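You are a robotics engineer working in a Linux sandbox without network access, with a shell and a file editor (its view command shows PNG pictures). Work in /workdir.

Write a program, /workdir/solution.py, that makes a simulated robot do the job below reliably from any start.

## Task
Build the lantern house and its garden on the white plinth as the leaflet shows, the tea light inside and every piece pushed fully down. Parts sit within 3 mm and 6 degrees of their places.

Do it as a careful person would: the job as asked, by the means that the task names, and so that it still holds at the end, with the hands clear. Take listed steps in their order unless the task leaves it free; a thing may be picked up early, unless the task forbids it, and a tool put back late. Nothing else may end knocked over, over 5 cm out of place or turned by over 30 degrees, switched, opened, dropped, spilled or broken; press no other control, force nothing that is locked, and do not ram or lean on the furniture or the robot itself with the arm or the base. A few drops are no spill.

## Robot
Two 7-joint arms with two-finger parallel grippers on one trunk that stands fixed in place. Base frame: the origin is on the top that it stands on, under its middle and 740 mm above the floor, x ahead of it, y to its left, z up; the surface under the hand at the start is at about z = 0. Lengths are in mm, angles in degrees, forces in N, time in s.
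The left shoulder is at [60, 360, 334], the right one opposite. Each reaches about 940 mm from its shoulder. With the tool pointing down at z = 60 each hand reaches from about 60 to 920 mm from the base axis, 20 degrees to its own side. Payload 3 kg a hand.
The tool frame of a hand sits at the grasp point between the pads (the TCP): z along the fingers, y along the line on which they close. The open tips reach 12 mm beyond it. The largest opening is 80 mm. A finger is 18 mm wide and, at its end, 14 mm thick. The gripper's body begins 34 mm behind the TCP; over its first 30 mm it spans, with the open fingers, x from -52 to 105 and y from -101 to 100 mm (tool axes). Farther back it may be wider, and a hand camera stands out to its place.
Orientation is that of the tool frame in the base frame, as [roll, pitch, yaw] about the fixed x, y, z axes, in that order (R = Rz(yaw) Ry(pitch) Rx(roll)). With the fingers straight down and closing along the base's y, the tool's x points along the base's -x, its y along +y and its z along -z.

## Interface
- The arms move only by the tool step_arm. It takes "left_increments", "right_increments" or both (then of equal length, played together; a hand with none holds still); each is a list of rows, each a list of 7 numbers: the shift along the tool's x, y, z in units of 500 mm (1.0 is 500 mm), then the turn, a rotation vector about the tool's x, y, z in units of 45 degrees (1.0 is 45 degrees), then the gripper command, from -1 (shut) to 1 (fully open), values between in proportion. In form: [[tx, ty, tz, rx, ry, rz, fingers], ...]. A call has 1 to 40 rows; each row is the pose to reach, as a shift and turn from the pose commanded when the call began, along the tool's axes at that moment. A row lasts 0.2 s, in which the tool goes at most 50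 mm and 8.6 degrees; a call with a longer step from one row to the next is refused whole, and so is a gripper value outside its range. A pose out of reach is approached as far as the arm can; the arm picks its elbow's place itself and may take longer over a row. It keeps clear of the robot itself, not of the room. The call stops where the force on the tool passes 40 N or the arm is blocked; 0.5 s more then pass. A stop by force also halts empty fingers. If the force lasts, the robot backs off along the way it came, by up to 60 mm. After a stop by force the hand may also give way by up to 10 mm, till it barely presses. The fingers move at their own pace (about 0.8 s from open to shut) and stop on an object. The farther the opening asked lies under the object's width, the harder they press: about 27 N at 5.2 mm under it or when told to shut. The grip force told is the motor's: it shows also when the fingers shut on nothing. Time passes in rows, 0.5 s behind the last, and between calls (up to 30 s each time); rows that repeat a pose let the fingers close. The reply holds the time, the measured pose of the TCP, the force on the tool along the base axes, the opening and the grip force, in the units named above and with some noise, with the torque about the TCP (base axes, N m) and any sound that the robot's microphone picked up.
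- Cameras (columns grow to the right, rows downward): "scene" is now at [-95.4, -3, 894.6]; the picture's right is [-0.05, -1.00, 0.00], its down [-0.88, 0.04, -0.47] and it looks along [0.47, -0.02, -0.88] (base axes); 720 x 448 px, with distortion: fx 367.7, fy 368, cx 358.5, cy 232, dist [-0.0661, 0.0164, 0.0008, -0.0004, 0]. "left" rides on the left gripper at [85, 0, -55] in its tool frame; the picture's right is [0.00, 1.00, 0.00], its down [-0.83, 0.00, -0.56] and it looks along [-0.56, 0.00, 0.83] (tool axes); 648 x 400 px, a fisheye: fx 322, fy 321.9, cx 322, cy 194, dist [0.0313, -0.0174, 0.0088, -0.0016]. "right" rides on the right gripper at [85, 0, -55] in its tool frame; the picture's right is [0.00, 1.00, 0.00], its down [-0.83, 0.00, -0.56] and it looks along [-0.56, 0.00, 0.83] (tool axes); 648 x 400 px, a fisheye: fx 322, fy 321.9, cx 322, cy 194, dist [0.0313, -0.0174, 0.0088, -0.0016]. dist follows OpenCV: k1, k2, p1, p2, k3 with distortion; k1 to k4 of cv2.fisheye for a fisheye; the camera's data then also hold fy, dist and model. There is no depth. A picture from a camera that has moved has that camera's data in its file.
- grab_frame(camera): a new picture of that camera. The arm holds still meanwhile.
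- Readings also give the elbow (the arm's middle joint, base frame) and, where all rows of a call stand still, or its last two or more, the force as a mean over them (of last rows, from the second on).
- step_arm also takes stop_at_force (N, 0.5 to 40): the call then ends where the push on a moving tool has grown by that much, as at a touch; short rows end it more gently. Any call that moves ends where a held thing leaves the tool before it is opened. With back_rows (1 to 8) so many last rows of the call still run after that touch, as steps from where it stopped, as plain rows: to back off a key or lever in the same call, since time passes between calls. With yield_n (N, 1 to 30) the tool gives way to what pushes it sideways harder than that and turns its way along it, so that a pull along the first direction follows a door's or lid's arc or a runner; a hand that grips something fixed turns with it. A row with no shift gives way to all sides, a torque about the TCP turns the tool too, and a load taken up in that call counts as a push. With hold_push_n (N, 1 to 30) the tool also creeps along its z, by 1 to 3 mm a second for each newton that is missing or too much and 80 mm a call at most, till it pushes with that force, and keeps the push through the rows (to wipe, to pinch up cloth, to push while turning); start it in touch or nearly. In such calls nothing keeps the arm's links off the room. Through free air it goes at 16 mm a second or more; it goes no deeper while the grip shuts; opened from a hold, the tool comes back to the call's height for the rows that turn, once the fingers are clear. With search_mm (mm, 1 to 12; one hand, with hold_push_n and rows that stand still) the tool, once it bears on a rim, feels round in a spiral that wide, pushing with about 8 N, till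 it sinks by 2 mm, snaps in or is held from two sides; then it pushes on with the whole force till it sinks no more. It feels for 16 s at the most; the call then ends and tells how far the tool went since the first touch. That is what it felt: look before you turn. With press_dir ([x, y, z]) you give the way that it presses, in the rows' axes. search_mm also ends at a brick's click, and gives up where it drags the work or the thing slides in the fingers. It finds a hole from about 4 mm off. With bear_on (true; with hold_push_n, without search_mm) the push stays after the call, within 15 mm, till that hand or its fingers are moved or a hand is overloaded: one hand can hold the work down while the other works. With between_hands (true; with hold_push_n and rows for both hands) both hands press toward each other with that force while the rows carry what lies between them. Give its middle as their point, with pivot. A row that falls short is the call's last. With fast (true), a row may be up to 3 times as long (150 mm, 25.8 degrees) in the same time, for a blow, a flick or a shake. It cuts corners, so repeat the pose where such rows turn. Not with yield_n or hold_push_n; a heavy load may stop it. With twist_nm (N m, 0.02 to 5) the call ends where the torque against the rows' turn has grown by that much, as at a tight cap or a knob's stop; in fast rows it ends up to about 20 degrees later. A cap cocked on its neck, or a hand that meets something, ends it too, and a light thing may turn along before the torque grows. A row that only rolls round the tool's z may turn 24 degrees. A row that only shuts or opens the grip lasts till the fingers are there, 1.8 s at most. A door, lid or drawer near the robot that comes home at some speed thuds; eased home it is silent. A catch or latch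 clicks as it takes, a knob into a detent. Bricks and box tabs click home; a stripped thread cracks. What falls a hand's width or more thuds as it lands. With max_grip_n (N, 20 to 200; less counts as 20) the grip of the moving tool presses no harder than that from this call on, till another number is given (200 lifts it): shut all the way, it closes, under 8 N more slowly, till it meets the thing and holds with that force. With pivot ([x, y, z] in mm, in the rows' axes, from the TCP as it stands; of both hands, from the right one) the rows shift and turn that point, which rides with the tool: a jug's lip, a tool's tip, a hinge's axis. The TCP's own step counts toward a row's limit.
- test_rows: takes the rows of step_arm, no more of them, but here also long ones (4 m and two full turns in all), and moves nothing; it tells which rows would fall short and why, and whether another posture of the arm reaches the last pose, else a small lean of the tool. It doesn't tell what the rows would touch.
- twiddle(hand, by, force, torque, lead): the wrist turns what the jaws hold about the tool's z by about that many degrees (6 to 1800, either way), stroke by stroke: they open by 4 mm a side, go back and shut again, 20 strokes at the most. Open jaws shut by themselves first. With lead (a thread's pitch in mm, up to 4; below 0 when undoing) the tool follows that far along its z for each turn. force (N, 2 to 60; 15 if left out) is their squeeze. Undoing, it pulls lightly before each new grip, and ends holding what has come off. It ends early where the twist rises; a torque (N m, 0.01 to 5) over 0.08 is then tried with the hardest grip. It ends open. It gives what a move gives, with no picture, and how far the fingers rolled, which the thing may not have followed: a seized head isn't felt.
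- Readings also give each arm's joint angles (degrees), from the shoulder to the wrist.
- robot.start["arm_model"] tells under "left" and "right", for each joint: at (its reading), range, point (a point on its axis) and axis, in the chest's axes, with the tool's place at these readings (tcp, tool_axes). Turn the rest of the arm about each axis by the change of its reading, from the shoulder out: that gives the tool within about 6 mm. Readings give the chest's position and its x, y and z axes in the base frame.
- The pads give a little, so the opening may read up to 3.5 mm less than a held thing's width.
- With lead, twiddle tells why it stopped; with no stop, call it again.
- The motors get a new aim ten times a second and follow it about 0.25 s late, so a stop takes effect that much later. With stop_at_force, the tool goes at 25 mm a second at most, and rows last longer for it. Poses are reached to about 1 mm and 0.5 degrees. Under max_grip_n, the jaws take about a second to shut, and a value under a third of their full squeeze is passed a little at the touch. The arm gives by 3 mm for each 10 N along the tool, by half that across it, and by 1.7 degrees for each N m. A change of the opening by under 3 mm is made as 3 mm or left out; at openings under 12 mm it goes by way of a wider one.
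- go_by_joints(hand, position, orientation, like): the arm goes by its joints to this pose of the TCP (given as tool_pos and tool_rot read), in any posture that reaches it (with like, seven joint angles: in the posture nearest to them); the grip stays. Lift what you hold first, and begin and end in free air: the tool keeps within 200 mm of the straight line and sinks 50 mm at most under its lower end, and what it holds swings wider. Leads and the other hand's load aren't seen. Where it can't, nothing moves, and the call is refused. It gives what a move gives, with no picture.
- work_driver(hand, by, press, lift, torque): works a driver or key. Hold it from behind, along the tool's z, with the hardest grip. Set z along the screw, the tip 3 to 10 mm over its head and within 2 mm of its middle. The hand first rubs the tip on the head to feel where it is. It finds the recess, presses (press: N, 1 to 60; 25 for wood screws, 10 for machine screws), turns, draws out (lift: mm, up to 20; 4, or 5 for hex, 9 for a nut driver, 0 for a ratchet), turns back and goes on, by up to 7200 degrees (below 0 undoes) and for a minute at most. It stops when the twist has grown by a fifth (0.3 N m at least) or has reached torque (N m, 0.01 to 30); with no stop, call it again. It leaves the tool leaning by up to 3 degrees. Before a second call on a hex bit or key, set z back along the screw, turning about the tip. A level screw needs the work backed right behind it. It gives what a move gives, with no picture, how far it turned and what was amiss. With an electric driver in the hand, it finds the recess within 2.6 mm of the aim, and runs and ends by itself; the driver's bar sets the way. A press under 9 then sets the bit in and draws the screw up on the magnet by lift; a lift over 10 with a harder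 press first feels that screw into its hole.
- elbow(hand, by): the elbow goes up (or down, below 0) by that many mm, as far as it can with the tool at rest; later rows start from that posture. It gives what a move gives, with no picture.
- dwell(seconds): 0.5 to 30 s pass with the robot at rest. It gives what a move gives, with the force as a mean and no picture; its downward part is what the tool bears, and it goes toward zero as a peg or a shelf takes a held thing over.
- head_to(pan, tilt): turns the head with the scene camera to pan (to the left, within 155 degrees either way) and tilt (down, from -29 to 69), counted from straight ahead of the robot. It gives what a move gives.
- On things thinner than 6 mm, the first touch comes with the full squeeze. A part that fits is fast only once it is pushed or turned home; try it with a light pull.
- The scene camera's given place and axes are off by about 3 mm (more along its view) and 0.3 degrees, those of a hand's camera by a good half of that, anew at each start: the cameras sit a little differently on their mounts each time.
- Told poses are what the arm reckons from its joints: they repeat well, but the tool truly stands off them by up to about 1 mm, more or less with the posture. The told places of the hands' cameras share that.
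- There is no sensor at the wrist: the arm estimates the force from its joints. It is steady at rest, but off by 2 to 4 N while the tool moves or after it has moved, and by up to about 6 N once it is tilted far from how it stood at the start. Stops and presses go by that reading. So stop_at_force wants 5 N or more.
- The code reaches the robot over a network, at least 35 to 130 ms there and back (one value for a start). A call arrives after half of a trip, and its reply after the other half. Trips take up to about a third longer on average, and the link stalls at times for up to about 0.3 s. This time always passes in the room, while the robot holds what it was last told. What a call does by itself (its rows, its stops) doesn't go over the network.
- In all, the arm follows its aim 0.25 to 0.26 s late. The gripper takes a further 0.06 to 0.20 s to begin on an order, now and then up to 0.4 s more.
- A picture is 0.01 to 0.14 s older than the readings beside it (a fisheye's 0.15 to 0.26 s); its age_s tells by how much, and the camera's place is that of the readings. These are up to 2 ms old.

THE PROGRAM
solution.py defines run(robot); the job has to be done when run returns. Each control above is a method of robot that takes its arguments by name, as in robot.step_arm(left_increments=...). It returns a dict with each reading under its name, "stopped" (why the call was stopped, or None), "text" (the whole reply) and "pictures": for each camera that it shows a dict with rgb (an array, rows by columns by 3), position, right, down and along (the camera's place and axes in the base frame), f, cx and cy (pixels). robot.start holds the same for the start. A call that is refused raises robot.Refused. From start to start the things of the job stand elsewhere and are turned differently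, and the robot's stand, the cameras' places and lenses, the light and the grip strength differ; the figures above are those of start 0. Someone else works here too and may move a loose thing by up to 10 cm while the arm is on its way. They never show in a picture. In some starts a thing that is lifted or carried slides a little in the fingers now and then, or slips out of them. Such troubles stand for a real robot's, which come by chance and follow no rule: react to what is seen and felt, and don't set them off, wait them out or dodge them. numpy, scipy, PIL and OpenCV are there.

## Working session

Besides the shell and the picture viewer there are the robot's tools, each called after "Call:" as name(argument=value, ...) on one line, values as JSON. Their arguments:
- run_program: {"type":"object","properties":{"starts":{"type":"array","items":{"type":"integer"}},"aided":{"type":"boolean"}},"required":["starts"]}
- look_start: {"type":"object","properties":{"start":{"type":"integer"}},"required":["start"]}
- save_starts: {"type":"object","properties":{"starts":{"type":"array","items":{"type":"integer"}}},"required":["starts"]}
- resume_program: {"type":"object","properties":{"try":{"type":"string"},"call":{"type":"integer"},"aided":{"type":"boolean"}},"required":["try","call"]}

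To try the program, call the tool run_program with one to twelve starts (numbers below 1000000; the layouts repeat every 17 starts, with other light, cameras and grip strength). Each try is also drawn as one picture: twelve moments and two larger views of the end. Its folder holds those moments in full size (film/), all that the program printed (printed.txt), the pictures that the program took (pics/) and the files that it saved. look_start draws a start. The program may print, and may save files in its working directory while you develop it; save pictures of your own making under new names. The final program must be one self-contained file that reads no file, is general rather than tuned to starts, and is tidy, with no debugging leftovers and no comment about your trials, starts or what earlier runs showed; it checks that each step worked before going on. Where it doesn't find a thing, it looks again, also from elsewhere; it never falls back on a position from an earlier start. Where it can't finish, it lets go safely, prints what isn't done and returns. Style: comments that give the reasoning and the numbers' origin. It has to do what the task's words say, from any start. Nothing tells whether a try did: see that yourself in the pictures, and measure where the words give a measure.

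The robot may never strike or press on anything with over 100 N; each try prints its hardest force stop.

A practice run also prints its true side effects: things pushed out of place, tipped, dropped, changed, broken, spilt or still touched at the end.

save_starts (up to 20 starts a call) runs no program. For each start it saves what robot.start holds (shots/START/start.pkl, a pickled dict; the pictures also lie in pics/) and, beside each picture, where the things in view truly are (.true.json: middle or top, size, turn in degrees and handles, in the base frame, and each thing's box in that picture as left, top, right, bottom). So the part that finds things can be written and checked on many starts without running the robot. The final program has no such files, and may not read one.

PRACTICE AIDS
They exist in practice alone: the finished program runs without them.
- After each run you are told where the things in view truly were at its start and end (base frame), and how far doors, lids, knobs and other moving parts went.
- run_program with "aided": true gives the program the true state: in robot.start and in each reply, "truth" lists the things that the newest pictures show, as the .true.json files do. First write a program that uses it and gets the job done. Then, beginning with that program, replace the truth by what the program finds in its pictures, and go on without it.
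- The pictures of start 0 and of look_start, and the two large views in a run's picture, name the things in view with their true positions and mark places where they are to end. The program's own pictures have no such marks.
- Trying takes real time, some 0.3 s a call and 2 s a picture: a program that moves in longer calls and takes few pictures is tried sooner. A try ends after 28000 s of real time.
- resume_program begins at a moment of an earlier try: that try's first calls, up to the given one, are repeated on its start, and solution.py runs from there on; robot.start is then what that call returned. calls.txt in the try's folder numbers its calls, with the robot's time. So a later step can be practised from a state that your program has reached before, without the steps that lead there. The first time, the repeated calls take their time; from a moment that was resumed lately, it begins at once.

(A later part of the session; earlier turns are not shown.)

```bash
cd /workdir/dev; sed -n '421,$p' e_job.py
```

```text
        self.eyes = Eyes(robot, self.room, self.arms)
        self.knocked = False  # whether what stands on the plinth may have been knocked since it was checked

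    def open_steps(self):
        seated = self.room.riders(self.room.plinth)
        return [(kind, seat) for kind, seat in STEPS if not any(part.place is seat for part in seated)]

    def persist(self, action, tries):
        for remaining in reversed(range(tries)):
            try:
                return action()
            except (Trouble, self.robot.Refused) as trouble:
                if not remaining:
                    raise
                print(f"Trying again, as {trouble}.")

    def build(self):
        self.persist(self.eyes.survey, 3)
        for _ in range(len(STEPS) + 5):  # a part that is knocked out of its seat takes a further step
            self.persist(self.step, 12)
            if not self.open_steps():
                self.persist(self.eyes.inspect, 2)
            if not self.open_steps():
                return
        raise Trouble("the parts do not stay in their places")

    def step(self):
        """Brings the next part into its seat, from whatever state the last try has left."""
        for arm in self.arms:
            if arm.load is not None and not arm.grips():
                self.follow_fall(arm)
        self.eyes.refresh()
        if self.knocked:
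            self.knocked = False
            self.eyes.inspect()
        kind, seat = self.open_steps()[0]
        self.make_way(kind, seat)
        arm = next((arm for arm in self.arms if arm.load is not None), None) or self.pick(kind, seat)
        if arm.load.kind is not kind:
            self.set_down(arm)
            raise Trouble(f"the {kind.name} has to go in first")
        while arm.load is not None:
            arm.tries += 1
            if arm.tries > 4:
                self.set_down(arm)
                raise Trouble(f"the {kind.name} needs a new grip")
            way = way_to_seat(arm, arm.load, arm.hold, arm.grip_width, seat)
            for limit in (PASSING + 2, 3 * PASSING):  # it may have to go there and back
                if way.cost > limit:
                    arm = self.pass_on(arm, seat)
                    way = way_to_seat(arm, arm.load, arm.hold, arm.grip_width, seat)
            self.put_in(way, seat)

    def make_way(self, kind, seat):
        """Turns the head if its bracket keeps both hands from the seat."""
        room, costs = self.room, {}
        if norm((room.plinth.pose @ seat)[:2, 3]) < 230:  # bracket and hand together reach no farther
            part = next(part for part in room.parts if part.kind is kind and part.base is not room.plinth)
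            for pan in (0, 90, -90):
                if min(costs.values(), default=np.inf) > 12:
                    room.head = pose(yaw=pan)
                    costs[pan] = min((cost for arm in self.arms for cost, _ in seating_grips(arm, part, seat)),
                                     default=np.inf)
            room.head = np.eye(4)
            self.eyes.turn_head(min(costs, key=costs.get))

    def follow_fall(self, arm):
        """Finds a part that has slipped out, beginning under the hand."""
        part = arm.forget_load()
        part.pose = self.room.settled(part, part.pose[None], at_rest=True)[0]
        self.knocked |= norm(part.centre - self.room.plinth.centre) < 220
        arm.fingers(80 if arm.tool[2, 3] > 220 else 20)
        arm.rise()
        self.eyes.examine(part)

    def pick(self, kind, seat):
        parts = [part for part in self.room.parts if part.kind is kind and part.base is not self.room.plinth]
        # One that has left its holder comes first, as it may lie in the way.
        for part in sorted(parts, key=lambda part: part.base is not None):
            views = self.eyes.examine(part)
            way = plan_pick(self.arms, part, seat)
            if way.cost < np.inf:
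                break
        else:
            if part.base is None:
                self.shove(part)
            raise Trouble(f"there was no room to grip the {kind.name}")
        arm, planned = way.arm, part.pose
        arm.other.park()
        self.approach(way)
        # Someone may have moved it while the arm was on its way.
        last = self.eyes.look(arm.name)
        (self.room.sits if part.base else self.room.remeasure)(part, views + last)
        verdict = judge(part, self.room.backdrops(last, [part]))
        self.last = verdict  # DEV
        if verdict.edges < 0.35 or kind.apart(planned, part.pose)[0] > 5:
            arm.line(way.goals[0], 15)
            raise Trouble(f"the {part.name} has moved")
        self.take(way, part)
        arm.line(raised(arm.tool, 20), 5)
        arm.rise()
        arm.check_grip()
        return arm

    def shove(self, part):
        """Pushes a part gently out of a tight spot."""
        way = plan_shove(self.arms, part)
        if way.cost < np.inf:
            arm, (above, start, _, end) = way.arm, way.goals[-4:]
            arm.other.park()
            arm.fingers(0)
            arm.travel(way.posture)
            arm.move(above, 15)
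            arm.line(start, 4, stop_at_force=5)
            if apart(arm.tool, start)[0] < 3:
                arm.line(raised(end, arm.tool[2, 3] - start[2, 3]), 4, stop_at_force=5)
                arm.line(pose(*3 * unit(start[:3, 3] - end[:3, 3])) @ arm.tool)
            arm.line(raised(arm.tool, HOVER), 8)

    def approach(self, way):
        """Goes to a way's last pose but one."""
        if way.cost == np.inf:
            raise Trouble("there is no free way for the hand")
        if way.opening:
            way.arm.fingers(way.opening)
        way.arm.travel(way.posture)
        way.arm.move(way.goals[-2], 15)

    def take(self, way, part):
        arm, goal = way.arm, part.pose @ inverse(way.hold)
        start = arm.tool
        arm.move(goal @ pose(z=-35), 15)
        arm.line(goal, 5, stop_at_force=8)
        miss = between(goal, arm.tool)
        if norm(miss[:3]) > 3:
            arm.line(start, 10)
            raise Trouble(f"the fingers met something on their way to the {part.name}")
        arm.fingers(0)
        part.base, arm.grip_width = None, way.width
        if not arm.grips():
            arm.fingers(way.opening)
            arm.line(start, 10)
            raise Trouble(f"the fingers missed the {part.name}")
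        # Closing centres the part and squares it to the pads.
        arm.load, arm.hold, arm.tries = part, twist(-miss * [1, 0, 1, 0, 1, 0]) @ way.hold, 0
        part.held = True

    def pass_on(self, giver, seat):
        """Hands the part to the other arm, which takes it so as to seat it, else so as to hand it back."""
        part, taker = giver.load, giver.other
        given, taken = ways_to_pass(giver, part, giver.hold, giver.grip_width, seating_grips(taker, part, seat))
        if taken.cost == np.inf:
            wanted = offering_grips(part.kind, seating_grips(giver, part, seat))
            given, taken = ways_to_pass(giver, part, giver.hold, giver.grip_width, wanted)
        if taken.cost == np.inf:
            self.set_down(giver)
            raise Trouble(f"the {part.name} lay badly in the fingers")
        giver.travel(given.posture)
        giver.check_grip()
        self.approach(taken)
        views = self.eyes.look(giver.name, taker.name)
        try:
            giver.check_grip()
            self.eyes.measure_hold(giver, views)
            self.take(taken, part)
        except Trouble:
            taker.line(taken.goals[0], 15)
            raise
        giver.load = None
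        giver.fingers(giver.width + LET_GO)
        giver.move(giver.tool @ pose(z=-STANDOFF), 10)
        taker.line(taker.tool @ pose(z=-STANDOFF), 15)
        giver.travel(giver.parked)
        taker.check_grip()
        return taker

    def put_in(self, way, seat):
        """Seats the held part and checks it. If it has slid too far for this way, it stays in the hand."""
        self.approach(way)
        arm, plinth = way.arm, self.room.plinth
        part, arm.hold = arm.load, way.hold
        arm.check_grip()
        # The hand's own camera sees a plate only edge on, so the other hand's watches it from the side.
        with arm.supposing(claims=list(arm.chain.solve(way.goals[-1], arm.posture[None], 12)[0])):
            watched = self.eyes.aim(arm.other, part.points, (250, 290, 340, 400), (28, 20, 38),
                                    lambda toward: -3 * min(abs(toward @ arm.tool[:3, 1]), 0.7), part)
        cameras = [arm.other.name, arm.name] if watched else [arm.name]
        for _ in range(2):
            views = self.eyes.look(*cameras)
            arm.check_grip()
            if not self.room.remeasure(plinth, views):
                raise Trouble("the plinth has moved")
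            self.eyes.measure_hold(arm, views, [plinth])
            self.room.carry_riders(plinth)
            goal = plinth.pose @ seat @ inverse(arm.hold)
            distance, angle = apart(goal, way.goals[-1])
            tight = tightness(self.room.fine_points(part, goal[:3, 3], 260), arm.width + LET_GO, [goal], 0.3)
            if distance > 12 or angle > 5 or tight == np.inf:
                print('  slid')  # DEV
                return arm.other.park()
            if self.insert(arm, goal, part.kind.entry):
                break
            arm.line(raised(arm.tool, way.goals[-2][2, 3] - arm.tool[2, 3]), 4)
        else:
            self.knocked = True
            raise Trouble(f"the {part.name} does not go in")
        arm.forget_load()
        part.base, part.place = plinth, seat
        arm.fingers(arm.width + LET_GO)
        arm.line(raised(arm.tool, STANDOFF), 8)
        if not self.room.sits(part, self.eyes.look(*cameras)):
            arm.rise()
            self.eyes.examine(part)
        arm.other.park()
        if part.base is None:
            raise Trouble(f"the {part.name} does not sit in its place")

    def insert(self, arm, goal, entry):
        """Lowers the part and pushes it home; tells whether it went all the way down."""
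        down, across = (-goal[2, :3]).tolist(), (goal @ arm.hold)[:3, 1]
        # A search spiral finds a fixed slot. A loose one is dragged along by it, and is tried for from either side.
        asides = [0, 1.5, -1.5]

        def height():
            return arm.tool[2, 3] - goal[2, 3]

        def lift_to(aside):
            arm.line(raised(arm.tool, 4), 2)
            arm.line(raised(pose(*aside * across) @ goal, height()), 2)

        arm.move(raised(goal, entry + 15), 10)
        arm.move(raised(goal, entry + 3), 4)
        arm.line(goal, 4, stop_at_force=6)
        while height() > 2.5:
            # The plinth slides from about 5 N on, so the part is coaxed in with no more than that.
            before = height()
            arm.follow([arm.tool] * 8, hold_push_n=5, press_dir=down)
            if height() < before - 1:
                arm.line(raised(arm.tool, -max(height(), 0)), 4, stop_at_force=6)
            elif not asides:
                lift_to(0)
                return False
            elif aside := asides.pop(0):
                lift_to(aside)
                arm.line(raised(arm.tool, -height()), 4, stop_at_force=6)
            else:
                arm.follow([arm.tool] * 3, hold_push_n=10, search_mm=3, press_dir=down)
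            arm.check_grip()
        arm.follow([arm.tool] * 8, hold_push_n=12, press_dir=down)
        home = height() < 2.5
        arm.line(raised(arm.tool, 2.5), 1)  # takes most of the push off; the arm has given by 3.6 mm under it
        return home

    def set_down(self, arm):
        """Lays the part on an open spot of the table and lets go of it."""
        room, part = self.room, arm.load
        spots = GROUND[::10, ::10].reshape(-1, 3)
        spots = spots[np.all([room.on_table(spots + [x, y, 0]) for x, y in oblong(0, 0, 240, 240)], 0)]
        space = np.minimum(cKDTree(room.points()[:, :2]).query(spots[:, :2])[0], 120)
        low, best = apply(DOWN, arm.outline())[:, 2].min(), Way()
        for cost, x, y in sorted(zip(norm(spots - arm.tool[:3, 3], axis=1) / 100 + (120 - space) / 8, *spots.T[:2]))[:150]:
            cost += abs(y) / 200  # best where both arms reach it
            if cost + 1 < best.cost:
                goal = pose(x, y, -low, yaw=RANDOM.normal() * 60) @ DOWN
                goals = arm.way_in([raised(goal, HOVER), goal])
                strain, posture = arm.best_posture(goals)
                cost += strain + tightness(room.fine_points(part, goal[:3, 3], 260), 80, [raised(goal, 3)])
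                best = cheapest([best, Way(cost, posture, goals, arm)])
        self.approach(best)
        arm.line(raised(best.goals[-1], 1), 2, stop_at_force=5)
        arm.forget_load()
        arm.fingers(arm.width + 30)
        arm.line(raised(arm.tool, STANDOFF), 8)

    def stand_back(self):
        """Lets go of whatever is held and takes the hands clear."""
        for arm in sorted(self.arms, key=lambda arm: arm.load is not None):
            with contextlib.suppress(Trouble, self.robot.Refused):
                if arm.load is not None and arm.grips():
                    arm.rise()
                    self.set_down(arm)
                arm.park()


def run(robot):
    job = Job(robot)
    try:
        job.build()
        report = "The lantern house and its garden are built."
    except (Trouble, robot.Refused) as trouble:
        report = f"Stopped, as {trouble}. Not done: {', '.join(kind.name for kind, _ in job.open_steps())}."
    job.stand_back()
    print(report)
```

```bash
cd /workdir/dev; cat a_head.py b_kit.py
```

```text
"""Builds the lantern house and its garden on the plinth, in the leaflet's order."""
import contextlib
import copy
import itertools
from dataclasses import dataclass, replace

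import cv2
import numpy as np
from scipy.spatial import cKDTree
from scipy.spatial.transform import Rotation


class Trouble(Exception):
    """A step did not work; the caller looks again and retries, or gives up."""


# ---------------------------------------------------------------------------
# Poses: 4 x 4 matrices, in mm and degrees
# ---------------------------------------------------------------------------

def pose(x=0.0, y=0.0, z=0.0, roll=0.0, pitch=0.0, yaw=0.0):
    result = np.eye(4)
    result[:3, :3] = Rotation.from_euler("xyz", [roll, pitch, yaw], degrees=True).as_matrix()
    result[:3, 3] = x, y, z
    return result


def frame(origin, z_axis, x_towards):
    """The pose at origin with this z axis and its x as near to x_towards as can be."""
    result = np.eye(4)
    result[:3, 2] = unit(z_axis)
    result[:3, 1] = unit(np.cross(z_axis, x_towards))
    result[:3, 0] = np.cross(result[:3, 1], result[:3, 2])
    result[:3, 3] = origin
    return result


def twist(step):
    """The pose for a shift and a rotation vector (six numbers), or a stack of such."""
    step = np.array(step, float)
    result = np.tile(np.eye(4), step.shape[:-1] + (1, 1))
    result[..., :3, :3] = Rotation.from_rotvec(step[..., 3:], degrees=True).as_matrix()
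    result[..., :3, 3] = step[..., :3]
    return result


def between(start, end):
    """The shift and rotation vector, in start's axes, that lead from start to end."""
    change = inverse(start) @ end
    return np.r_[change[:3, 3], Rotation.from_matrix(change[:3, :3]).as_rotvec(degrees=True)]


def apart(start, end):
    """Distance and angle between two poses."""
    step = between(start, end)
    return norm(step[:3]), norm(step[3:])


def apply(transform, points):
    """Transforms points (n x 3) by one pose or by a stack of poses."""
    return np.asarray(points) @ np.swapaxes(transform[..., :3, :3], -1, -2) + transform[..., None, :3, 3]


def spot(transform, point):
    return transform[:3, :3] @ point + transform[:3, 3]


def raised(transform, height):
    return pose(z=height) @ transform


def heading(transform):
    return np.degrees(np.arctan2(transform[1, 0], transform[0, 0]))


def lean(transform):
    """The angle between a pose's z axis and the vertical."""
    return np.degrees(np.arccos(np.clip(transform[2, 2], -1, 1)))


def unit(vectors):
    return vectors / (norm(vectors, axis=-1, keepdims=True) + 1e-12)


inverse, norm = np.linalg.inv, np.linalg.norm
DOWN = pose(pitch=180)  # the tool with its fingers straight down
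RANDOM = np.random.default_rng(0)


# ---------------------------------------------------------------------------
# The kit: shapes, grips and seats. All sizes are measured in hand-camera
# pictures, rectified onto the part's plane. A part's frame has its origin in
# the middle of its foot and z up; a plate's faces look along y.
# ---------------------------------------------------------------------------

# Each material's tint, log(red / green) and log(blue / green), and its grey level in shade and in full light.
# The first two, what is not modelled and the leaflet's print, are mostly grey but may show any colour.
COLOURS = {"unknown": (0, 0, 20, 255), "print": (0, 0, 120, 255),
           "table": (-0.14, 0.105, 55, 180), "white": (0, 0, 80, 255),
           "wood": (0.2, -0.35, 50, 200), "burnt": (0.2, -0.2, 5, 45), "brown": (0.32, -0.37, 25, 85),
           "red": (0.97, -0.06, 25, 85), "blue": (-0.35, 0.43, 25, 80), "yellow": (0.33, -0.85, 35, 150),
           "dark green": (-0.45, -0.4, 18, 55), "pale green": (-0.44, -0.64, 30, 90),
           "brick": (0.58, -0.3, 30, 120), "scarlet": (0.9, -0.02, 35, 130), "black": (-0.02, 0.05, 8, 75)}
MATERIALS = list(COLOURS)


def prism(outline, low, high, material, rim=None, place=np.eye(4)):
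    """Faces (material, corners) of an anticlockwise outline drawn out along z. A slit to a hole has no sides."""
    bottom, top = (apply(place, [(x, y, z) for x, y in outline]) for z in (low, high))
    strokes = [(outline[i - 1], outline[i]) for i in range(len(outline))]
    sides = [(rim or material, np.array([bottom[i - 1], bottom[i], top[i], top[i - 1]]))
             for i, stroke in enumerate(strokes) if stroke[::-1] not in strokes]
    return [(material, top), (material, bottom[::-1])] + sides


def lathe(profile, place=np.eye(4)):
    """Faces of a turned body; each (radius, height, material) ends a band of that material."""
    faces, ring = [], np.array(circle(0, 0, 1.005, 20))
    for (r0, z0, _), (r1, z1, material) in zip(profile, profile[1:]):
        lower, upper = (apply(place, np.c_[ring * r, np.full(len(ring), z)]) for r, z in ((r0, z0), (r1, z1)))
        if r0 == 0 or r1 == 0:
            faces.append((material, upper[::-1] if r0 == 0 else lower))
        else:
            faces += [(material, np.array([lower[i - 1], lower[i], upper[i], upper[i - 1]])) for i in range(len(ring))]
    return faces


def circle(x, y, radius, count, first=0, last=360):
    angles = np.radians(np.linspace(first, last, count, endpoint=last - first < 360))
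    return list(zip(x + radius * np.cos(angles), y + radius * np.sin(angles)))


def oblong(x, y, length, width):
    return [(x + a * length / 2, y + b * width / 2) for a, b in ((-1, -1), (1, -1), (1, 1), (-1, 1))]


def mirrored(half):
    """A symmetric outline from its right half, given from the foot upward."""
    return half + [(-x, z) for x, z in half[::-1] if x]


def plate(half, material, tab=0, marks=(), rim="burnt"):
    """A 4 mm laser-cut plate: burnt rim, a bare 11 mm tab of this length and yellow marks."""
    faces = prism(mirrored(half), -2, 2, material, rim, pose(roll=90))
    if tab:
        faces += prism(oblong(0, 6.5, tab, 11), -2, 2, "wood", place=pose(roll=90))
    for mark in marks:
        faces += prism(mark, -2.2, 2.2, "yellow", place=pose(roll=90))[:2]
    return faces


class Shape:
    """Flat, coloured faces, with sample points on them and along their edges."""

    def __init__(self, faces, spacing=3.0):
        self.material = np.array([MATERIALS.index(material) for material, _ in faces])
        corners = [np.asarray(points, float) for _, points in faces]
        areas = np.array([np.cross(points, np.roll(points, -1, 0)).sum(0) / 2 for points in corners])
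        self.normal, self.anchor = unit(areas), np.array([points[0] for points in corners])
        self.corners = np.unique(np.vstack(corners).round(2), axis=0)
        self.centre = (self.corners.min(0) + self.corners.max(0)) / 2
        self.radius = norm(self.corners - self.centre, axis=1).max()
        # A fisheye bends straight lines, so outlines are drawn in pieces of 20 mm at most.
        self.outlines = [np.vstack([np.linspace(a, b, int(norm(b - a) / 20) + 1, endpoint=False)
                                    for a, b in zip(points, np.roll(points, -1, 0))]) for points in corners]
        self.sample_faces(corners, norm(areas, axis=1), spacing)
        self.sample_edges(corners)
        self.dense = thinned(np.vstack([self.corners, self.edge_point, self.point]), 3)
        self.sparse = thinned(self.dense, 12)

    def sample_faces(self, corners, areas, spacing):
        samples = []
        for face, points in enumerate(corners):
            plane = frame(points[0], self.normal[face], points[1] - points[0])
            flat = apply(inverse(plane), points)
            steps = [np.linspace(a, b, 2 * int((b - a) / spacing) + 3)[1::2] for a, b in zip(flat.min(0), flat.max(0))]
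            grid = np.stack(np.meshgrid(*steps), -1).reshape(-1, 3)
            grid = grid[within(flat, grid)]
            share = areas[face] / max(len(grid), 1)
            height = apply(inverse(plane), self.anchor)[:, 2]
            for mark in np.flatnonzero((self.normal @ self.normal[face] > 0.9999) & (height > 0.01) & (height < 0.5)):
                grid = grid[~within(apply(inverse(plane), corners[mark]), grid)]
            samples.append(np.c_[apply(plane, grid), np.tile([share, face], (len(grid), 1))])
        samples = np.vstack(samples)
        self.point, self.area, self.face = samples[:, :3], samples[:, 3], samples[:, 4].astype(int)

    def sample_edges(self, corners):
        sides = [(face, a, b) for face, points in enumerate(corners) for a, b in zip(points, np.roll(points, -1, 0))]
        owner = {(*a.round(2), *b.round(2)): face for face, a, b in sides}
        samples = []
        for face, a, b in sides:
            count = min(int(norm(b - a) / 2.5) + 1, 30)
            rest = [*unit(b - a), norm(b - a) / count, face, owner.get((*b.round(2), *a.round(2)), -1)]
            samples.append(np.c_[np.linspace(a, b, 2 * count + 1)[1::2], np.tile(rest, (count, 1))])
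        samples = np.vstack(samples)
        self.edge_point, self.edge_way, self.edge_length = samples[:, :3], samples[:, 3:6], samples[:, 6]
        self.edge_face, self.edge_neighbour = samples[:, 7:].astype(int).T


def within(outline, points):
    """Which points lie inside an outline, going by x and y."""
    a, b, x, y = outline, np.roll(outline, -1, 0), points[:, :1], points[:, 1:2]
    crossing = a[:, 0] + (y - a[:, 1]) * (b[:, 0] - a[:, 0]) / (b[:, 1] - a[:, 1] + 1e-12)
    return (((a[:, 1] > y) != (b[:, 1] > y)) & (crossing > x)).sum(1) % 2 == 1


def thinned(points, cell):
    """The first point in each cube of this size."""
    return points[np.sort(np.unique(np.round(points / cell), axis=0, return_index=True)[1])]


@dataclass
class Grip:
    tool: np.ndarray  # the tool's pose in the part's frame
    width: float      # of the part between the pads
    cost: float       # how much less it is liked than the best grip


def grips(height, width, tilts, cost=0.0, x=0.0, yaw=0.0):
    """Grips at one point, with the tool tilted about its closing line (0: from above, 90: from +x)."""
    return [Grip(pose(yaw=yaw) @ pose(x, 0, height, pitch=tilt) @ DOWN, width, cost) for tilt in tilts]


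def rim_grips(width, places, cost=0.0):
    """Grips across the rim of a plate that lies flat, or nearly: (x, z, the closing line's angle to x)."""
    # The tips, 12 mm past the TCP and 18 mm wide, end just short of the plate's underside.
    return [Grip(pose(side * x, -1.5, z, pitch=90 - side * angle) @ pose(roll=90) @ pose(pitch=tilt)
                 @ pose(z=abs(tilt) / 8 - 12), width, cost + abs(tilt) / 10)
            for x, z, angle in places for side in (1, -1) for tilt in (0, 25, -25)]


def face_grips(shape):
    """Grips on a plate's faces from all round its right half, for one that leans on something."""
    found, points = [], shape.dense - shape.centre
    for angle in range(0, 181, 30):
        across, _, along = apply(pose(pitch=-angle), points).T
        x, _, z = shape.centre + pose(pitch=angle)[:3, 2] * (along[np.abs(across) < 3].max() - 6)
        found += grips(z, 4, (angle - 30, angle, angle + 30), 1.5, x)
    # The gripper's body, 44 mm wide, begins 34 mm behind the TCP.
    behind = [apply(inverse(grip.tool), shape.dense) for grip in found]
    return [grip for grip, local in zip(found, behind) if local[:, 2].min() > -31]


@dataclass
class Kind:
    name: str
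    shape: Shape
    turns: int = 1            # it looks the same after 1 / turns of a turn about z
    telltales: tuple = ()     # the materials by which it is sought
    rests: tuple = ((0, 0),)  # (roll, pitch) of the ways it can lie
    entry: float = 0.0        # how far it sinks from the first possible touch to its seat
    grips: tuple = ()

    def __post_init__(self):
        """Adds each grip with the hand turned round, unless that is just a grip on the part's twin side."""
        variants, self.grips = self.grips, []
        for grip in [replace(grip, tool=grip.tool @ pose(yaw=yaw)) for grip in variants for yaw in (0, 180)]:
            if not any(np.abs(twin.tool - old.tool).max() < 0.01 for twin in self.twin_grips(grip) for old in self.grips):
                self.grips.append(grip)

    def twins(self):
        return [pose(yaw=360 * i / self.turns) for i in range(self.turns)]

    def twin_grips(self, grip):
        return [replace(grip, tool=twin @ grip.tool) for twin in self.twins()]

    def apart(self, first, second):
        """Distance between the middles and angle between two poses, not counting turns that change nothing."""
        distance = norm(spot(first, self.shape.centre) - spot(second, self.shape.centre))
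        if self.turns > 2:
            return distance, lean(inverse(first) @ second)
        return distance, min(apart(first @ twin, second)[1] for twin in self.twins())


LEANS = (0, 15, 30)


def flat_part(name, faces, telltale, entry, own_grips):
    shape = Shape(faces)
    return Kind(name, shape, 2, (telltale,), ((0, 0), (90, 0)), entry, own_grips + face_grips(shape))


def gable(name, colour, marks):
    outline = [(50, 12), (50, 65.5), (43.6, 70.3), (42.15, 65.5), (42.15, 40.3), (37.85, 40.3), (37.85, 66),
               (35.8, 82.4), (0, 108.4)]
    return flat_part(name, plate(outline, colour, 40, marks), colour, 12,
                     grips(88, 4, LEANS) + rim_grips(40, [(0, 1, 0)]) + rim_grips(58, [(49, 41, 90)], 2))


def fir_outline(foot):
    return [(x, z + foot) for x, z in ((14, 0), (14, 8), (28.2, 8), (15.8, 28), (22.2, 28), (11.6, 48), (16.1, 48))]


def board(name, places, block=()):
    """A parts board. A holder is 12 mm high and reaches 6 mm beyond the foot that stands in it."""
    faces = prism(oblong(0, 0, 300, 260), 0, 8, "wood")
    for outline in [oblong(x, y, 16.4, foot + 12.4) for _, x, y, foot in places] + list(block):
        faces += prism(outline, 8, 20, "brown")
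    return Kind(name, Shape(faces, 6), telltales=("wood",))


STAR = [(r * np.sin(a), 82 + r * np.cos(a)) for r, a in zip([7, 3] * 5, np.radians(np.arange(0, -360, -36)))]
DOOR = gable("door gable", "red", [[(-12, 16), (12, 16)] + circle(0, 45, 12, 9, 0, 180), STAR])
WINDOW = gable("window gable", "blue", [oblong(x, z, 12, 12) for x in (-7, 7) for z in (41, 55)])
WALL = flat_part("side wall", plate(
    [(32.3, 0), (33.8, 5), (33.8, 28), (38.2, 28), (38.2, 5), (39.7, 0), (46, 0), (46, 56)], "wood",
    marks=[oblong(x, z, 9, 9) for x in (-20.5, -9.5, 9.5, 20.5) for z in (25.8, 36.8)]),
    "yellow", 68, grips(52, 4, LEANS) + grips(52, 4, LEANS, 0, 28) + rim_grips(56, [(24, 28, 90), (32, 28, 90), (40, 28, 90)]))
DARK_FIR = flat_part("dark fir half", plate(
    fir_outline(12) + [(7.1, 78), (3.6, 78), (2.15, 74.5), (2.15, 46)], "dark green", 20),
    "dark green", 12, grips(56, 4, LEANS) + grips(68, 4, LEANS, 1) + rim_grips(28, [(0, 8.5, 0)])
    + rim_grips(56, [(0, 21, 0)], 1))
# With its pads on the faces the hand would lie across the house, so this one goes in held by its top branches.
PALE_FIR = flat_part("pale fir half", plate(
    [(2.15, 34.3), (2.15, 4), (3.7, 0)] + fir_outline(0) + [(0, 80)], "pale green"),
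    "pale green", 66, grips(52, 32, LEANS, yaw=90) + rim_grips(28, [(0, -3.5, 0)]) + rim_grips(56, [(0, 9, 0)], 1))
# From each picket a slit leads the outline round the hole beside it.
FENCE = flat_part("picket fence", plate(
    [(29, 12)] + [(x + dx, z) for x in (25, 12.5) for dx, z in (
        (4, 37), (0, 42), (-4, 37), (-4, 33), (-4, 27), (-4, 19), (-8.5, 19), (-8.5, 27), (-4, 27), (-4, 33), (-8.5, 33))]
    + [(4, 37), (0, 42)], "brown", 30, rim="brown"),
    "brown", 12, grips(42, 4, (10, 13), 0, 19) + grips(42, 4, (6,), 0, 23)  # these keep the hand between roof and fir
    + grips(32, 58, LEANS, 2, yaw=90) + rim_grips(58, [(0, 14, 0), (0, 22, 0)]) + rim_grips(30, [(0, 1, 0)], 1))
# The roof's ridge runs along x; its two 4 mm slopes fall at 36.4 degrees.
ROOF = Kind("roof", Shape(
    prism(mirrored([(0, 43), (58, 0), (60.4, 3.2), (0, 48)]), -54.2, 54.2, "white", place=pose(roll=90, yaw=90))
    + plate([(54, 46.6), (54, 65.2), (12, 65.2), (12, 58.5)], "red")),
    2, ("red", "white"), ((0, 0), (133, 0), (0, 90)), 30,
    grips(62, 4, (0,)) + grips(64, 4, LEANS[1:]) + grips(58, 4, (70,), 1, 44)
    + [Grip(frame([0, 52, 7], np.array([0, -0.805, 0.593]), [1, 0, 0]), 4, 0)]
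    + [Grip(frame([46 * end, 34, 20.3], np.array([-end, 0, 0]), [0, 0.805, -0.593]), 4, 0) for end in (1, -1)])
# The chimney's slot runs along x, like the ridge that it straddles.
CHIMNEY = Kind("chimney", Shape(
    prism(mirrored([(2.2, 17), (2.2, 6.3), (9, 0), (11, 0), (11, 40)]), -11, 11, "brick", place=pose(roll=90, yaw=90))
    + prism(oblong(0, 0, 24.6, 24.6), 40, 43.6, "white"), 2),
    2, ("brick",), ((0, 0), (88, 0), (0, 88), (180, 0)), 24,
    grips(40, 25, LEANS) + grips(40, 25, LEANS, 0.5, yaw=90)
    + [grip for yaw in (0, 90) for grip in grips(42, 25, (45,), 1, 5, yaw)]
    + [grip for yaw in (0, 90) for grip in grips(39, 25, (70, 90), 1, 6, yaw)]
    + [grip for x in (5, 10) for yaw in (0, 90) for grip in grips(12, 22, (70, 90, 115, 180), x / 5, x, yaw)]
    + [Grip(pose(yaw=yaw) @ pose(7, 0, 22, 90, 0, -90), 44, 3) for yaw in (0, 90)])
SNOWMAN = Kind("snowman", Shape(lathe(
    [(0, 0, ""), (3, 0, "wood"), (3, 10, "wood"), (8, 10, "white"), (13, 17, "white"), (13, 29, "white"),
     (9.5, 35.5, "white"), (10.3, 35.6, "scarlet"), (10.3, 39, "scarlet"), (8.5, 39.1, "scarlet"), (10, 43, "white"),
     (10, 50, "white"), (8, 54, "white"), (10.5, 54, "black"), (10.5, 56.5, "black"), (6.3, 56.5, "black"),
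     (6.3, 68, "black"), (0, 68, "black")]), 2.5),
    12, ("scarlet", "white", "black"), ((0, 0), (94, 0)), 10,
    grips(70, 12.6, (0,)) + grips(72, 12.6, LEANS[1:]) + grips(69, 12.6, (45,), 2, 6)
    + [grip for x in (4, 8) for grip in grips(22, 26, (90, 115, 65), x / 4, x)]
    + grips(46, 20, (70, 90, 110), 2, 5) + [Grip(pose(5, 0, 34, 90, 0, -90), 68, 3)])
TEA_LIGHT = Kind("tea light", Shape(lathe(
    [(0, 0, ""), (18.9, 0, "white"), (18.9, 18, "white"), (2.3, 18, "white"), (4.7, 25, "yellow"), (3, 31, "yellow"),
     (1, 38, "yellow"), (0, 38, "yellow")]), 2.5),
    12, ("white", "yellow"), ((0, 0), (90, 0), (133, 0)), 4,
    grips(18, 38, (0,)) + grips(20, 38, (7,)) + grips(21, 38, LEANS[1:]) + grips(34, 9, (0, 7, 15, 30), 5)
    + grips(7, 38, (90, 135, 180)))
PLINTH = Kind("plinth", Shape(
    prism([point for x, y, first in ((126, -71, -90), (126, 71, 0), (-126, 71, 90), (-126, -71, 180))
           for point in circle(x, y, 14, 5, first, first + 90)], 0, 18, "white", "burnt")
    + [prism(hole, 18, 18.05, "burnt")[0] for hole in [circle(105, -35, 3.2, 10)] + [
        oblong(x, y, length, 4.4) for x, y, length in (
            (0, -14, 40.5), (0, 58, 40.5), (102, 40, 20.5), (-102, 40, 20.5), (48, -68, 30.5), (-48, -68, 30.5))]]
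    + lathe([(23.6, 18, ""), (23.6, 22, "wood"), (19.6, 22, "wood"), (19.6, 18, "wood")], pose(y=22)), 5),
    telltales=("white",))
# The leaflet, an A3 sheet, leans back from its foot line, which runs along y.
LEAFLET = Kind("leaflet", Shape(prism(oblong(148.5, 0, 297, 420), -3, 0, "print", place=pose(z=8, pitch=-60)), 12),
               telltales=("print",))

# What stands in each board's holders at first: (kind, x, y, length of its foot).
LEFT_HOLDERS = [(WALL, -70, -55, 92), (WALL, -5, -55, 92), (DOOR, 60, -55, 40), (WINDOW, 125, -55, 40),
                (DARK_FIR, -5, 75, 20), (DARK_FIR, 60, 75, 20)]
RIGHT_HOLDERS = [(FENCE, -70, -75, 30), (FENCE, -10, -75, 30), (PALE_FIR, 60, -75, 28), (PALE_FIR, 120, -75, 28)]
BOARDS = [(board("house parts board", LEFT_HOLDERS), LEFT_HOLDERS),
          (board("garden parts board", RIGHT_HOLDERS, [oblong(-75, 90, 24, 24)]), RIGHT_HOLDERS)]

# The leaflet's steps 2 to 10: each part with its seat in the plinth's frame.
STEPS = [(TEA_LIGHT, pose(0, 22, 18)),
         (DOOR, pose(0, -14, 6)), (WINDOW, pose(0, 58, 6)),
         (WALL, pose(40, 22, 18, yaw=90)), (WALL, pose(-40, 22, 18, yaw=90)),
         (ROOF, pose(0, 22, 71, yaw=90)),
         (CHIMNEY, pose(0, 22, 112, yaw=90)),
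         (DARK_FIR, pose(102, 40, 6)), (DARK_FIR, pose(-102, 40, 6)),
         (PALE_FIR, pose(102, 40, 18, yaw=90)), (PALE_FIR, pose(-102, 40, 18, yaw=90)),
         (FENCE, pose(48, -68, 6)), (FENCE, pose(-48, -68, 6)),
         (SNOWMAN, pose(105, -35, 8))]
```

```bash
cd /workdir/dev; cat c_room.py; cat x_log.py x_resume.py mk.sh L.sh o.sh sub.py
```

```text
# ---------------------------------------------------------------------------
# The room: what stands where, and how it is found
# ---------------------------------------------------------------------------

# Doubts about a pose: shift along x, y, z in mm, then turn about them in degrees.
ON_TABLE = (4, 4, 0.1, 0.03, 0.03, 2)
AT_REST = (4, 4, 1.5, 2, 2, 5)
ASKEW = (4, 4, 4, 6, 6, 6)
CELL = 4  # of the map of all that the arms can reach
GROUND = np.stack(np.meshgrid(np.arange(-100, 900, CELL), np.arange(-800, 800, CELL), [0], indexing="ij"), -1)[:, :, 0]


class Thing:
    def __init__(self, kind, base=None, place=None):
        self.kind, self.shape, self.name = kind, kind.shape, kind.name
        self.pose = None                      # None while it is lost
        self.base, self.place = base, place   # the board or plinth that it sits in, and where
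        self.held = False

    @property
    def centre(self):
        return spot(self.pose, self.shape.centre)

    @property
    def points(self):
        return apply(self.pose, self.shape.sparse)


class Room:
    def __init__(self):
        self.plinth, self.leaflet = Thing(PLINTH), Thing(LEAFLET)
        self.boards = [Thing(kind) for kind, _ in BOARDS]
        self.bases = [self.plinth, *self.boards, self.leaflet]
        self.parts = [Thing(kind, base, pose(x, y, 8, yaw=90))
                      for base, (_, holders) in zip(self.boards, BOARDS) for kind, x, y, _ in holders]
        self.parts += [Thing(kind) for kind in (ROOF, SNOWMAN, CHIMNEY, TEA_LIGHT)]
        self.table = np.ones(GROUND.shape[:2], bool)
        # Until the table has been seen, the hands keep above the tallest thing, the leaflet.
        self.floor, self.wall = 280.0, np.inf
        self.head = np.eye(4)

    def known(self, but=()):
        return [thing for thing in self.bases + self.parts if thing.pose is not None and thing not in but]

    def riders(self, base):
        return [part for part in self.parts if part.base is base]

    def points(self):
        return np.vstack([apply(self.head, HEAD)] + [thing.points for thing in self.known() if not thing.held])

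    def fine_points(self, but, place, radius):
        things = [apply(thing.pose, thing.shape.dense) for thing in self.known([but])]
        points = np.vstack([apply(self.head, HEAD), FEET, *things])
        return points[norm(points - place, axis=1) < radius]

    def inside(self, points):
        """How far points are above the table and short of the wall behind it."""
        return np.minimum(points[..., 2] - self.floor, self.wall - points[..., 0])

    def on_table(self, points):
        cell = np.clip((points[..., :2] - GROUND[0, 0, :2]) / CELL + 0.5, 0, np.array(self.table.shape) - 1).astype(int)
        return self.table[cell[..., 0], cell[..., 1]]

    def settled(self, thing, poses, at_rest):
        """The poses raised out of the table, the boards and the plinth; at rest, also lowered onto them."""
        corners = apply(poses, thing.shape.corners)
        ground = np.zeros(corners.shape[:2])
        for base, top in zip(self.bases, (18, 8, 8)):
            if base.pose is not None and thing in self.parts:
                over = np.abs(apply(inverse(base.pose), corners)) < base.shape.corners.max(0)
                ground[over[..., 0] & over[..., 1]] = top
        poses[:, 2, 3] -= (corners[..., 2] - ground).min(1, initial=np.inf if at_rest else 0)
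        return poses

    def backdrops(self, views, without):
        return [Drawing(view, self, self.known(without)) for view in views]

    def find_table(self, view):
        """The table is the hull of the large blue areas; the wall stands at its far edge."""
        pixels = view.project(GROUND)
        blue = view.match[(*view.camera.index(pixels), MATERIALS.index("table"))]
        blue = cv2.GaussianBlur(blue * ((pixels > 0) & (pixels < view.camera.size)).all(-1), (0, 0), 2) > 0.6
        _, labels, stats, _ = cv2.connectedComponentsWithStats(cv2.morphologyEx(np.uint8(blue), cv2.MORPH_OPEN, np.ones((9, 9))))
        large = (labels > 0) & (stats[labels, cv2.CC_STAT_AREA] * CELL ** 2 > 150 ** 2)
        if not large.any():
            raise Trouble("the table is not in sight")
        hull = cv2.convexHull(cv2.findNonZero(np.uint8(large)))
        self.table = cv2.fillConvexPoly(np.zeros(large.shape, np.uint8), hull, 1) > 0
        self.wall = GROUND[self.table.sum(1) * CELL > 600, 0, 0].max(initial=500)

    def seeds(self, kind, backdrops, heights):
        """Places over the table where the kind's colours show and nothing known explains them, the likeliest first."""
        places, votes = GROUND[:, :, None] + np.outer(heights, [0, 0, 1]), 0
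        blur = max(kind.shape.radius / 2.5, 14) / CELL
        for backdrop in backdrops:
            view = backdrop.view
            index = view.camera.index(view.project(places))
            visible = self.table[..., None] & (backdrop.depth[index] > norm(places - view.eye, axis=-1) - 20)
            rival = backdrop.match(index)
            signs = [visible * np.maximum(view.match[(*index, MATERIALS.index(name))] - rival, 0) for name in kind.telltales]
            # A patch of the kind's size counts, a much wider one does not.
            blobs = [cv2.GaussianBlur(sign, (0, 0), blur) - cv2.GaussianBlur(sign, (0, 0), 2.5 * blur) for sign in signs]
            votes = votes + np.prod(np.maximum(blobs, 0) + 0.002, 0).reshape(visible.shape) ** (1 / len(signs))
        places, votes, seeds = places[self.table].reshape(-1, 3), votes[self.table].ravel(), []
        for _ in range(4):
            seeds.append(places[votes.argmax()])
            votes[norm(places[:, :2] - seeds[-1][:2], axis=1) < kind.shape.radius + 15] = 0
        return seeds

    def guesses(self, thing, patches, backdrops, at_rest):
        """The likeliest few, unlike each other, of many ways that the thing could lie round the seeds."""
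        kind, count = thing.kind, 900 if at_rest else 6000
        steps, guesses = RANDOM.normal(size=(count, 6)) * (5 + kind.shape.radius / 7), []
        if at_rest:
            steps[:, 3:] = np.linspace([0, 0, -180], [0, 0, 180], count)
            rests = np.array([pose(roll=roll, pitch=pitch) for roll, pitch in kind.rests])[np.arange(count) % len(kind.rests)]
            seeds = zip(self.seeds(kind, backdrops, [min(kind.shape.centre[2] + 4, 25)]), (4, 2, 2, 1))
        else:
            steps[:, 3:] = Rotation.from_quat(RANDOM.normal(size=(count, 4))).as_rotvec(degrees=True)
            rests, seeds = np.eye(4), zip(self.seeds(kind, backdrops, range(10, 140, 18)), (10, 2))
        for seed, share in seeds:
            poses, chosen = pose(*seed) @ twist(steps) @ rests @ pose(*-kind.shape.centre), []
            poses = self.settled(thing, poses, at_rest)
            gains = patches.gain(poses, backdrops) - ~self.on_table(poses[:, :3, 3])
            for i in np.argsort(-gains)[:60]:
                if len(chosen) < share and all(kind.apart(poses[i], other)[1] > 45 for other in chosen):
                    chosen.append(poses[i])
            guesses += chosen
        return guesses

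    def locate(self, thing, views, anywhere=False):
        """Gives a thing the pose that fits the views best, near its last one or anywhere, and tells how well it fits."""
        riders, last, loose = self.riders(thing), thing.pose, thing in self.parts
        backdrops = self.backdrops(views, [thing] + riders)
        shapes = [(thing.shape, np.eye(4))] + [(rider.shape, rider.place) for rider in riders]
        patches, results = Patches(shapes, 450), []

        def consider(guess, spread=None, at_rest=True):
            if spread:
                guess = climb(patches, backdrops, guess, pose(*spot(guess, thing.shape.centre)), spread,
                              lambda poses: self.settled(thing, poses, at_rest))
            thing.pose = guess
            self.carry_riders(thing)
            doubt = (AT_REST if at_rest else ASKEW) if loose else ON_TABLE
            verdict = fit([backdrop.with_things(riders) for backdrop in backdrops],
                          {thing: (pose(*thing.centre), doubt)})[thing]
            if any(twin.kind is thing.kind and norm(twin.centre - thing.centre) < 4 for twin in self.known([thing])):
                verdict.edges = 0
            results.append((verdict.merit + 10 * patches.gain(thing.pose, backdrops) / len(views), verdict, thing.pose))
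            results.sort(key=lambda result: (not result[1].good, -result[0]))

        def unsure():
            return not results[0][1].good or results[0][1].edges < 0.75

        shift = 3 + thing.shape.radius / 15
        if last is not None:
            consider(last if loose else pose(*last[:2, 3], yaw=heading(last)))
            if unsure():
                consider(last, (5, 5, 0, 0, 0, 3), not loose)
        if anywhere:
            tilt = 12 * (thing.shape.radius < 45) + 4 * loose  # a part may lie over a board's edge
            for guess in self.guesses(thing, Patches(shapes, 160), backdrops, at_rest=True):
                consider(guess, (shift, shift, 0, tilt, tilt, 12))
            if loose and len(views) > 1 and unsure():  # one that has fallen may lean on anything
                for guess in self.guesses(thing, Patches(shapes, 160), backdrops, at_rest=False):
                    consider(guess, (shift, shift, shift, 14, 14, 14), at_rest=False)
                for _, _, guess in results[:3]:
                    consider(guess, (3, 3, 3, 6, 6, 6), at_rest=False)
            if thing.kind in (PLINTH, CHIMNEY):  # these look much alike when turned
                consider(results[0][2] @ pose(yaw=180 / thing.kind.turns))
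        self.results = results  # DEV
        _, verdict, thing.pose = results[0]
        if thing.kind.turns > 2:  # a round part that lies is gripped from its x side
            thing.pose = frame(thing.pose[:3, 3], thing.pose[:3, 2], [0.05, 0, 1])
        self.carry_riders(thing)
        return verdict

    def remeasure(self, thing, views, anywhere=False):
        """Tells whether the views show a thing; only then is its pose changed."""
        last = thing.pose
        found = self.locate(thing, views, anywhere).good
        thing.pose = thing.pose if found else last
        self.carry_riders(thing)
        return found

    def stays(self, thing, views):
        """False if a thing should show in the views and does not. From afar, thin parts show few of their edges."""
        verdict = judge(thing, self.backdrops(views, [thing]))
        return verdict.seen < 0.4 or verdict.edges > (0.3 if thing in self.parts else 0.5)

    def sits(self, part, views):
        """Whether a part sits in its place, by a little less than the 3 mm and 6 degrees allowed; None if unclear."""
        base = part.base
        self.remeasure(base, views)
        backdrops = self.backdrops(views, [part, base])

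        def measure(doubt):
            return fit(backdrops, {part: (pose(*part.centre), doubt), base: (base.pose, ON_TABLE)})[part], part.pose

        # It is taken to stand upright and fully down, unless another pose fits clearly better.
        verdict, measured = measure(ON_TABLE)
        if verdict.edges < 0.75 and self.remeasure(part, views):
            free = measure(AT_REST)
            if free[0].edges > verdict.edges + 0.08:
                verdict, measured = free
        self.carry_riders(base)
        distance, angle = part.kind.apart(measured, part.pose)
        self.last = verdict, between(part.pose, measured), distance  # DEV
        if verdict.good:
            part.pose = measured
            return bool(distance < 2.5 and angle < 5)
        return False if verdict.seen > 0.4 and verdict.edges < 0.4 else None

    def carry_riders(self, base):
        for rider in self.riders(base):
            rider.pose = None if base.pose is None else base.pose @ rider.place


# ---- development logging (not part of the final program)
import sys, pickle, time, traceback, functools
np.set_printoptions(precision=1, suppress=True, linewidth=200)
def vs(v): return f'[s{v.seen:.2f} c{v.colour:.2f} g{v.gain:.2f} e{v.edges:.2f}]'
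class Spy:
    def __init__(s, robot): s.r, s.n, s.start, s.Refused, s.truth = robot, 0, robot.start, robot.Refused, []
    def __getattr__(s, name):
        def f(**k):
            s.n += 1
            try: rep = getattr(s.r, name)(**k)
            except s.r.Refused as e: print(f'    #{s.n} REFUSED {name}: {e}'); raise
            if name == 'grab_frame':
                new = rep.get('truth') or []
                s.truth = new + [t for t in s.truth if t['name'] not in {x['name'] for x in new}]
            else:
                ex = [l[:110] for l in rep['text'].split('\n') if l and not l.startswith(('left_', 'right_', 'chest', 'head', 'time', 'stops so')) and 'joints allow' not in l]
                if ex and name != 'dwell' or any('sound' in l or 'heard' in l for l in ex): print(f'    #{s.n} {name}', ex)
            return rep
        return f
def terr(t, truth):
    c = [x for x in true_poses(truth or []) if x[0] is t.kind]
    if t.pose is None or not c: return ''
    mid = spot(t.pose, [96, 0, 133]) if t.kind is LEAFLET else mid_of(t)
    k, T, tilt, cen = min(c, key=lambda x: norm(x[3] - mid))
    per = 360 / t.kind.turns; dy = (heading(t.pose) - heading(T) + per / 2) % per - per / 2
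    return f'TRUE d {mid - cen} tilt {tilt}' + (f' dyaw {dy:.1f}' if tilt < 30 and per > 40 else '')
def where(t): return 'lost' if t.pose is None else f'{t.centre} yaw {heading(t.pose):.0f} lean {lean(t.pose):.0f}'
def state(job):
    things = job.room.bases + job.room.parts; ix = lambda t: None if t is None else things.index(t)
    return dict(things=[(t.pose, ix(t.base), t.place, t.held) for t in things], wall=job.room.wall, table=np.packbits(job.room.table), floor=job.room.floor, head=job.room.head,
                cams={k: (c.correction, c.doubt, c.gains) for k, c in job.eyes.cameras.items()},
                arms=[(ix(a.load), a.hold, a.grip_width, a.opening, a.mount) for a in job.arms], reply={k: v for k, v in job.arms[0].reply.items() if k not in ('pictures', 'truth')})
def restore(job, s):
    things = job.room.bases + job.room.parts
    for t, (p, b, pl, h) in zip(things, s['things']):
        t.pose, t.base, t.place, t.held = p, None if b is None else things[b], pl, h
        if b == 0: t.place = min((st for _, st in STEPS), key=lambda st: np.abs(st - pl).max())
    job.room.head = s.get('head', np.eye(4))
    job.room.wall, job.room.floor = s['wall'], s['floor']; job.room.table = np.unpackbits(s['table']).reshape(job.room.table.shape) > 0
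    for k, v in s['cams'].items(): c = job.eyes.cameras[k]; c.correction, c.doubt, c.gains = v
    for a, (l, *v) in zip(job.arms, s['arms']): a.load = None if l is None else things[l]; a.hold, a.grip_width, a.opening, a.mount = v
def after(cls, name):
    def deco(g):
        f = getattr(cls, name) if cls else globals()[name]
        def w(*a, **k):
            t0 = time.process_time()
            try: r = f(*a, **k)
            except Trouble as e: g(e, time.process_time() - t0, *a, **k); raise
            g(r, time.process_time() - t0, *a, **k); return r
        setattr(cls, name, w) if cls else globals().__setitem__(name, w)
    return deco
J = []
def instrument(save=True):
    @after(Job, '__init__')
    def _(r, dt, s, robot): J[:] = [s]
    @after(View, '__init__')
    def _(r, dt, s, cam, pic, robot):
        s.n = J[0].robot.n
        if save: pickle.dump(dict(name=cam.name, picture=pic, truth=J[0].robot.truth, state=state(J[0])), open(f'v{s.n:04d}.pkl', 'wb'))
    @after(Room, 'locate')
    def _(r, dt, s, t, views, anywhere=False):
        if anywhere or not r.good or not (t in s.bases or t.base):
            print(f'  locate{"*" * anywhere} {t.name} {[v.n for v in views]} {r.good}', vs(s.results[0][1]) if s.results else '', where(t), terr(t, J[0].robot.truth), np.array([x[0] for x in s.results[:3]]), f'{dt:.1f}s')
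    @after(Eyes, 'calibrate')
    def _(r, dt, s, views): print('  calib', [between(np.eye(4), c.correction) * [1, 1, 1, 10, 10, 10] for c in s.cameras.values()], terr(s.room.plinth, J[0].robot.truth))
    @after(Eyes, 'aim')
    def _(r, dt, s, arm, *a, **k):
        if r is not True and r is not np.True_ or dt > 4: print('  aim', arm.name, r, f'{dt:.1f}s')
    f0 = Eyes.measure_hold
    def mh(s, arm, views, *a, **k):
        h = arm.hold
        try: f0(s, arm, views, *a, **k)
        finally: print(f'  hold {arm.load.name} {[v.n for v in views]}', vs(s.verdict), between(np.eye(4), inverse(arm.tool) @ arm.load.pose @ inverse(h)), 'w', arm.width, terr(arm.load, J[0].robot.truth))
    Eyes.measure_hold = mh
    @after(None, 'plan_pick')
    def _(r, dt, arms, part, seat): print(f'  plan {r.cost:.1f}', r.arm and (r.arm.name, r.width, r.opening, round(lean(r.hold @ DOWN)), len(r.goals)), f'{dt:.1f}s')
    @after(Job, 'take')
    def _(r, dt, s, way, part): print(f'  #{s.robot.n} take w {way.arm.width}', vs(s.last) if isinstance(s.last, Verdict) else '')
    @after(Room, 'sits')
    def _(r, dt, s, part, views): print(f'  {"confirm" if part.base is s.plinth else "locate"} {part.name} {[v.n for v in views]} {r}', vs(s.last[0]), s.last[1], f'{s.last[2]:.1f}', terr(part, J[0].robot.truth))
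    @after(Room, 'stays')
    def _(r, dt, s, t, views): r or print(f'  ALARM {t.name} {[v.n for v in views]}', terr(t, J[0].robot.truth))
    @after(None, 'ways_to_pass')
    def _(r, dt, *a): print(f'  pass {r[1].cost:.1f}', r[1].arm and (r[1].arm.name, r[0].goals[0][:3, 3], r[1].width, round(lean(r[1].hold @ DOWN))), f'{dt:.1f}s')
    @after(None, 'plan_shove')
    def _(r, dt, *a): print(f'  #{J[0].robot.n} shove {r.cost:.1f}', r.arm and (r.arm.name, r.goals[-3][:3, 3], r.goals[-1][:3, 3]), f'{dt:.1f}s')
    @after(Job, 'set_down')
    def _(r, dt, s, arm): print(f'  #{s.robot.n} set down at', arm.tool[:3, 3], r)
    f1, f2, f3 = Job.insert, Arm.follow, Job.step
    def ins(s, arm, goal, *a):
        arm.goal = goal; r = f1(s, arm, goal, *a); arm.goal = None; return r
    def fol(s, goals, **o):
        r = f2(s, goals, **o)
        if getattr(s, 'goal', None) is not None: print(f'      #{s.robot.n}', {k[:6]: v for k, v in o.items() if k != 'press_dir'}, between(s.goal, s.tool), 'f', s.force, 't', s.reply['time'])
        return r
    def stp(s):
        kind = s.open_steps()[0][0]
        print(f'== #{s.robot.n} {kind.name} t={s.arms[0].reply["time"]} cpu={time.process_time():.0f}', flush=True)
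        if save: pickle.dump(state(s), open(f's{s.robot.n:04d}.pkl', 'wb'))
        return f3(s)
    Job.insert, Arm.follow, Job.step = ins, fol, stp
real_run = run
def run(robot):
    out = sys.stdout; sys.stdout = open('log.txt', 'w', buffering=1)
    instrument(); spy = Spy(robot)
    pickle.dump(robot.start, open('start.pkl', 'wb'))
    try: globals().get('experiment', real_run)(spy)
    except Exception: print(traceback.format_exc().strip())
    sys.stdout = out
    lines = open('log.txt').read().split('\n')
    print('\n'.join([l[17:90] for l in lines[:-2] if l.startswith('Trying')][:6] + [l[:120] for l in lines[-2:]]))

def resumed(robot, run, n):
    """A Job in the state saved at call n of a run."""
    import glob
    now, robot.start = robot.start, pickle.load(open(f'/workdir/runs/{run}/start.pkl', 'rb'))
    pickle.dump(robot.start, open('start.pkl', 'wb'))
    job = Job(robot); f = glob.glob(f'/workdir/runs/{run}/[sv]{n:04d}.pkl')[0]; s = pickle.load(open(f, 'rb'))
    restore(job, s.get('state', s)); robot.n = n
    for a in job.arms: a.read(now)
    return job
def finish(job):
    job.eyes.survey = lambda: None
    global Job; C = Job; Job = lambda robot: job
    real_run(job.robot)
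#!/bin/bash
cd /workdir; cat dev/a_head.py dev/b_kit.py dev/c_view.py dev/c_fit.py dev/c_room.py dev/d_motion.py dev/e_job.py dev/x_truth.py dev/x_log.py "$@" > solution.py; python3 -c "import solution" && wc -l solution.py
#!/bin/bash
# L.sh run [from-regex] [n] : log without insertion rows
grep -v "^      #" /workdir/runs/$1/log.txt | sed -n "/${2:-.}/,\$p" | cut -c1-170 | head -${3:-60}
#!/bin/bash
# run an offline script with the library in front
cd /workdir; f=/tmp/k$$.py; cat dev/a_head.py dev/b_kit.py dev/c_view.py dev/c_fit.py dev/c_room.py dev/d_motion.py $(ls dev/e_job.py 2>/dev/null) dev/off.py dev/x_truth.py $1 > $f; shift; OMP_NUM_THREADS=1 OPENBLAS_NUM_THREADS=1 python3 $f "$@"; rm $f
def sub(f,*pairs):
    s=open('/workdir/dev/'+f).read()
    for a,b in pairs:
        assert a in s,(f,a); s=s.replace(a,b)
    open('/workdir/dev/'+f,'w').write(s)
def cut(f,start,end,new):
    s=open('/workdir/dev/'+f).read(); a=s.index(start); b=s.index(end,a) if end else len(s)
    open('/workdir/dev/'+f,'w').write(s[:a]+new+s[b:])
```

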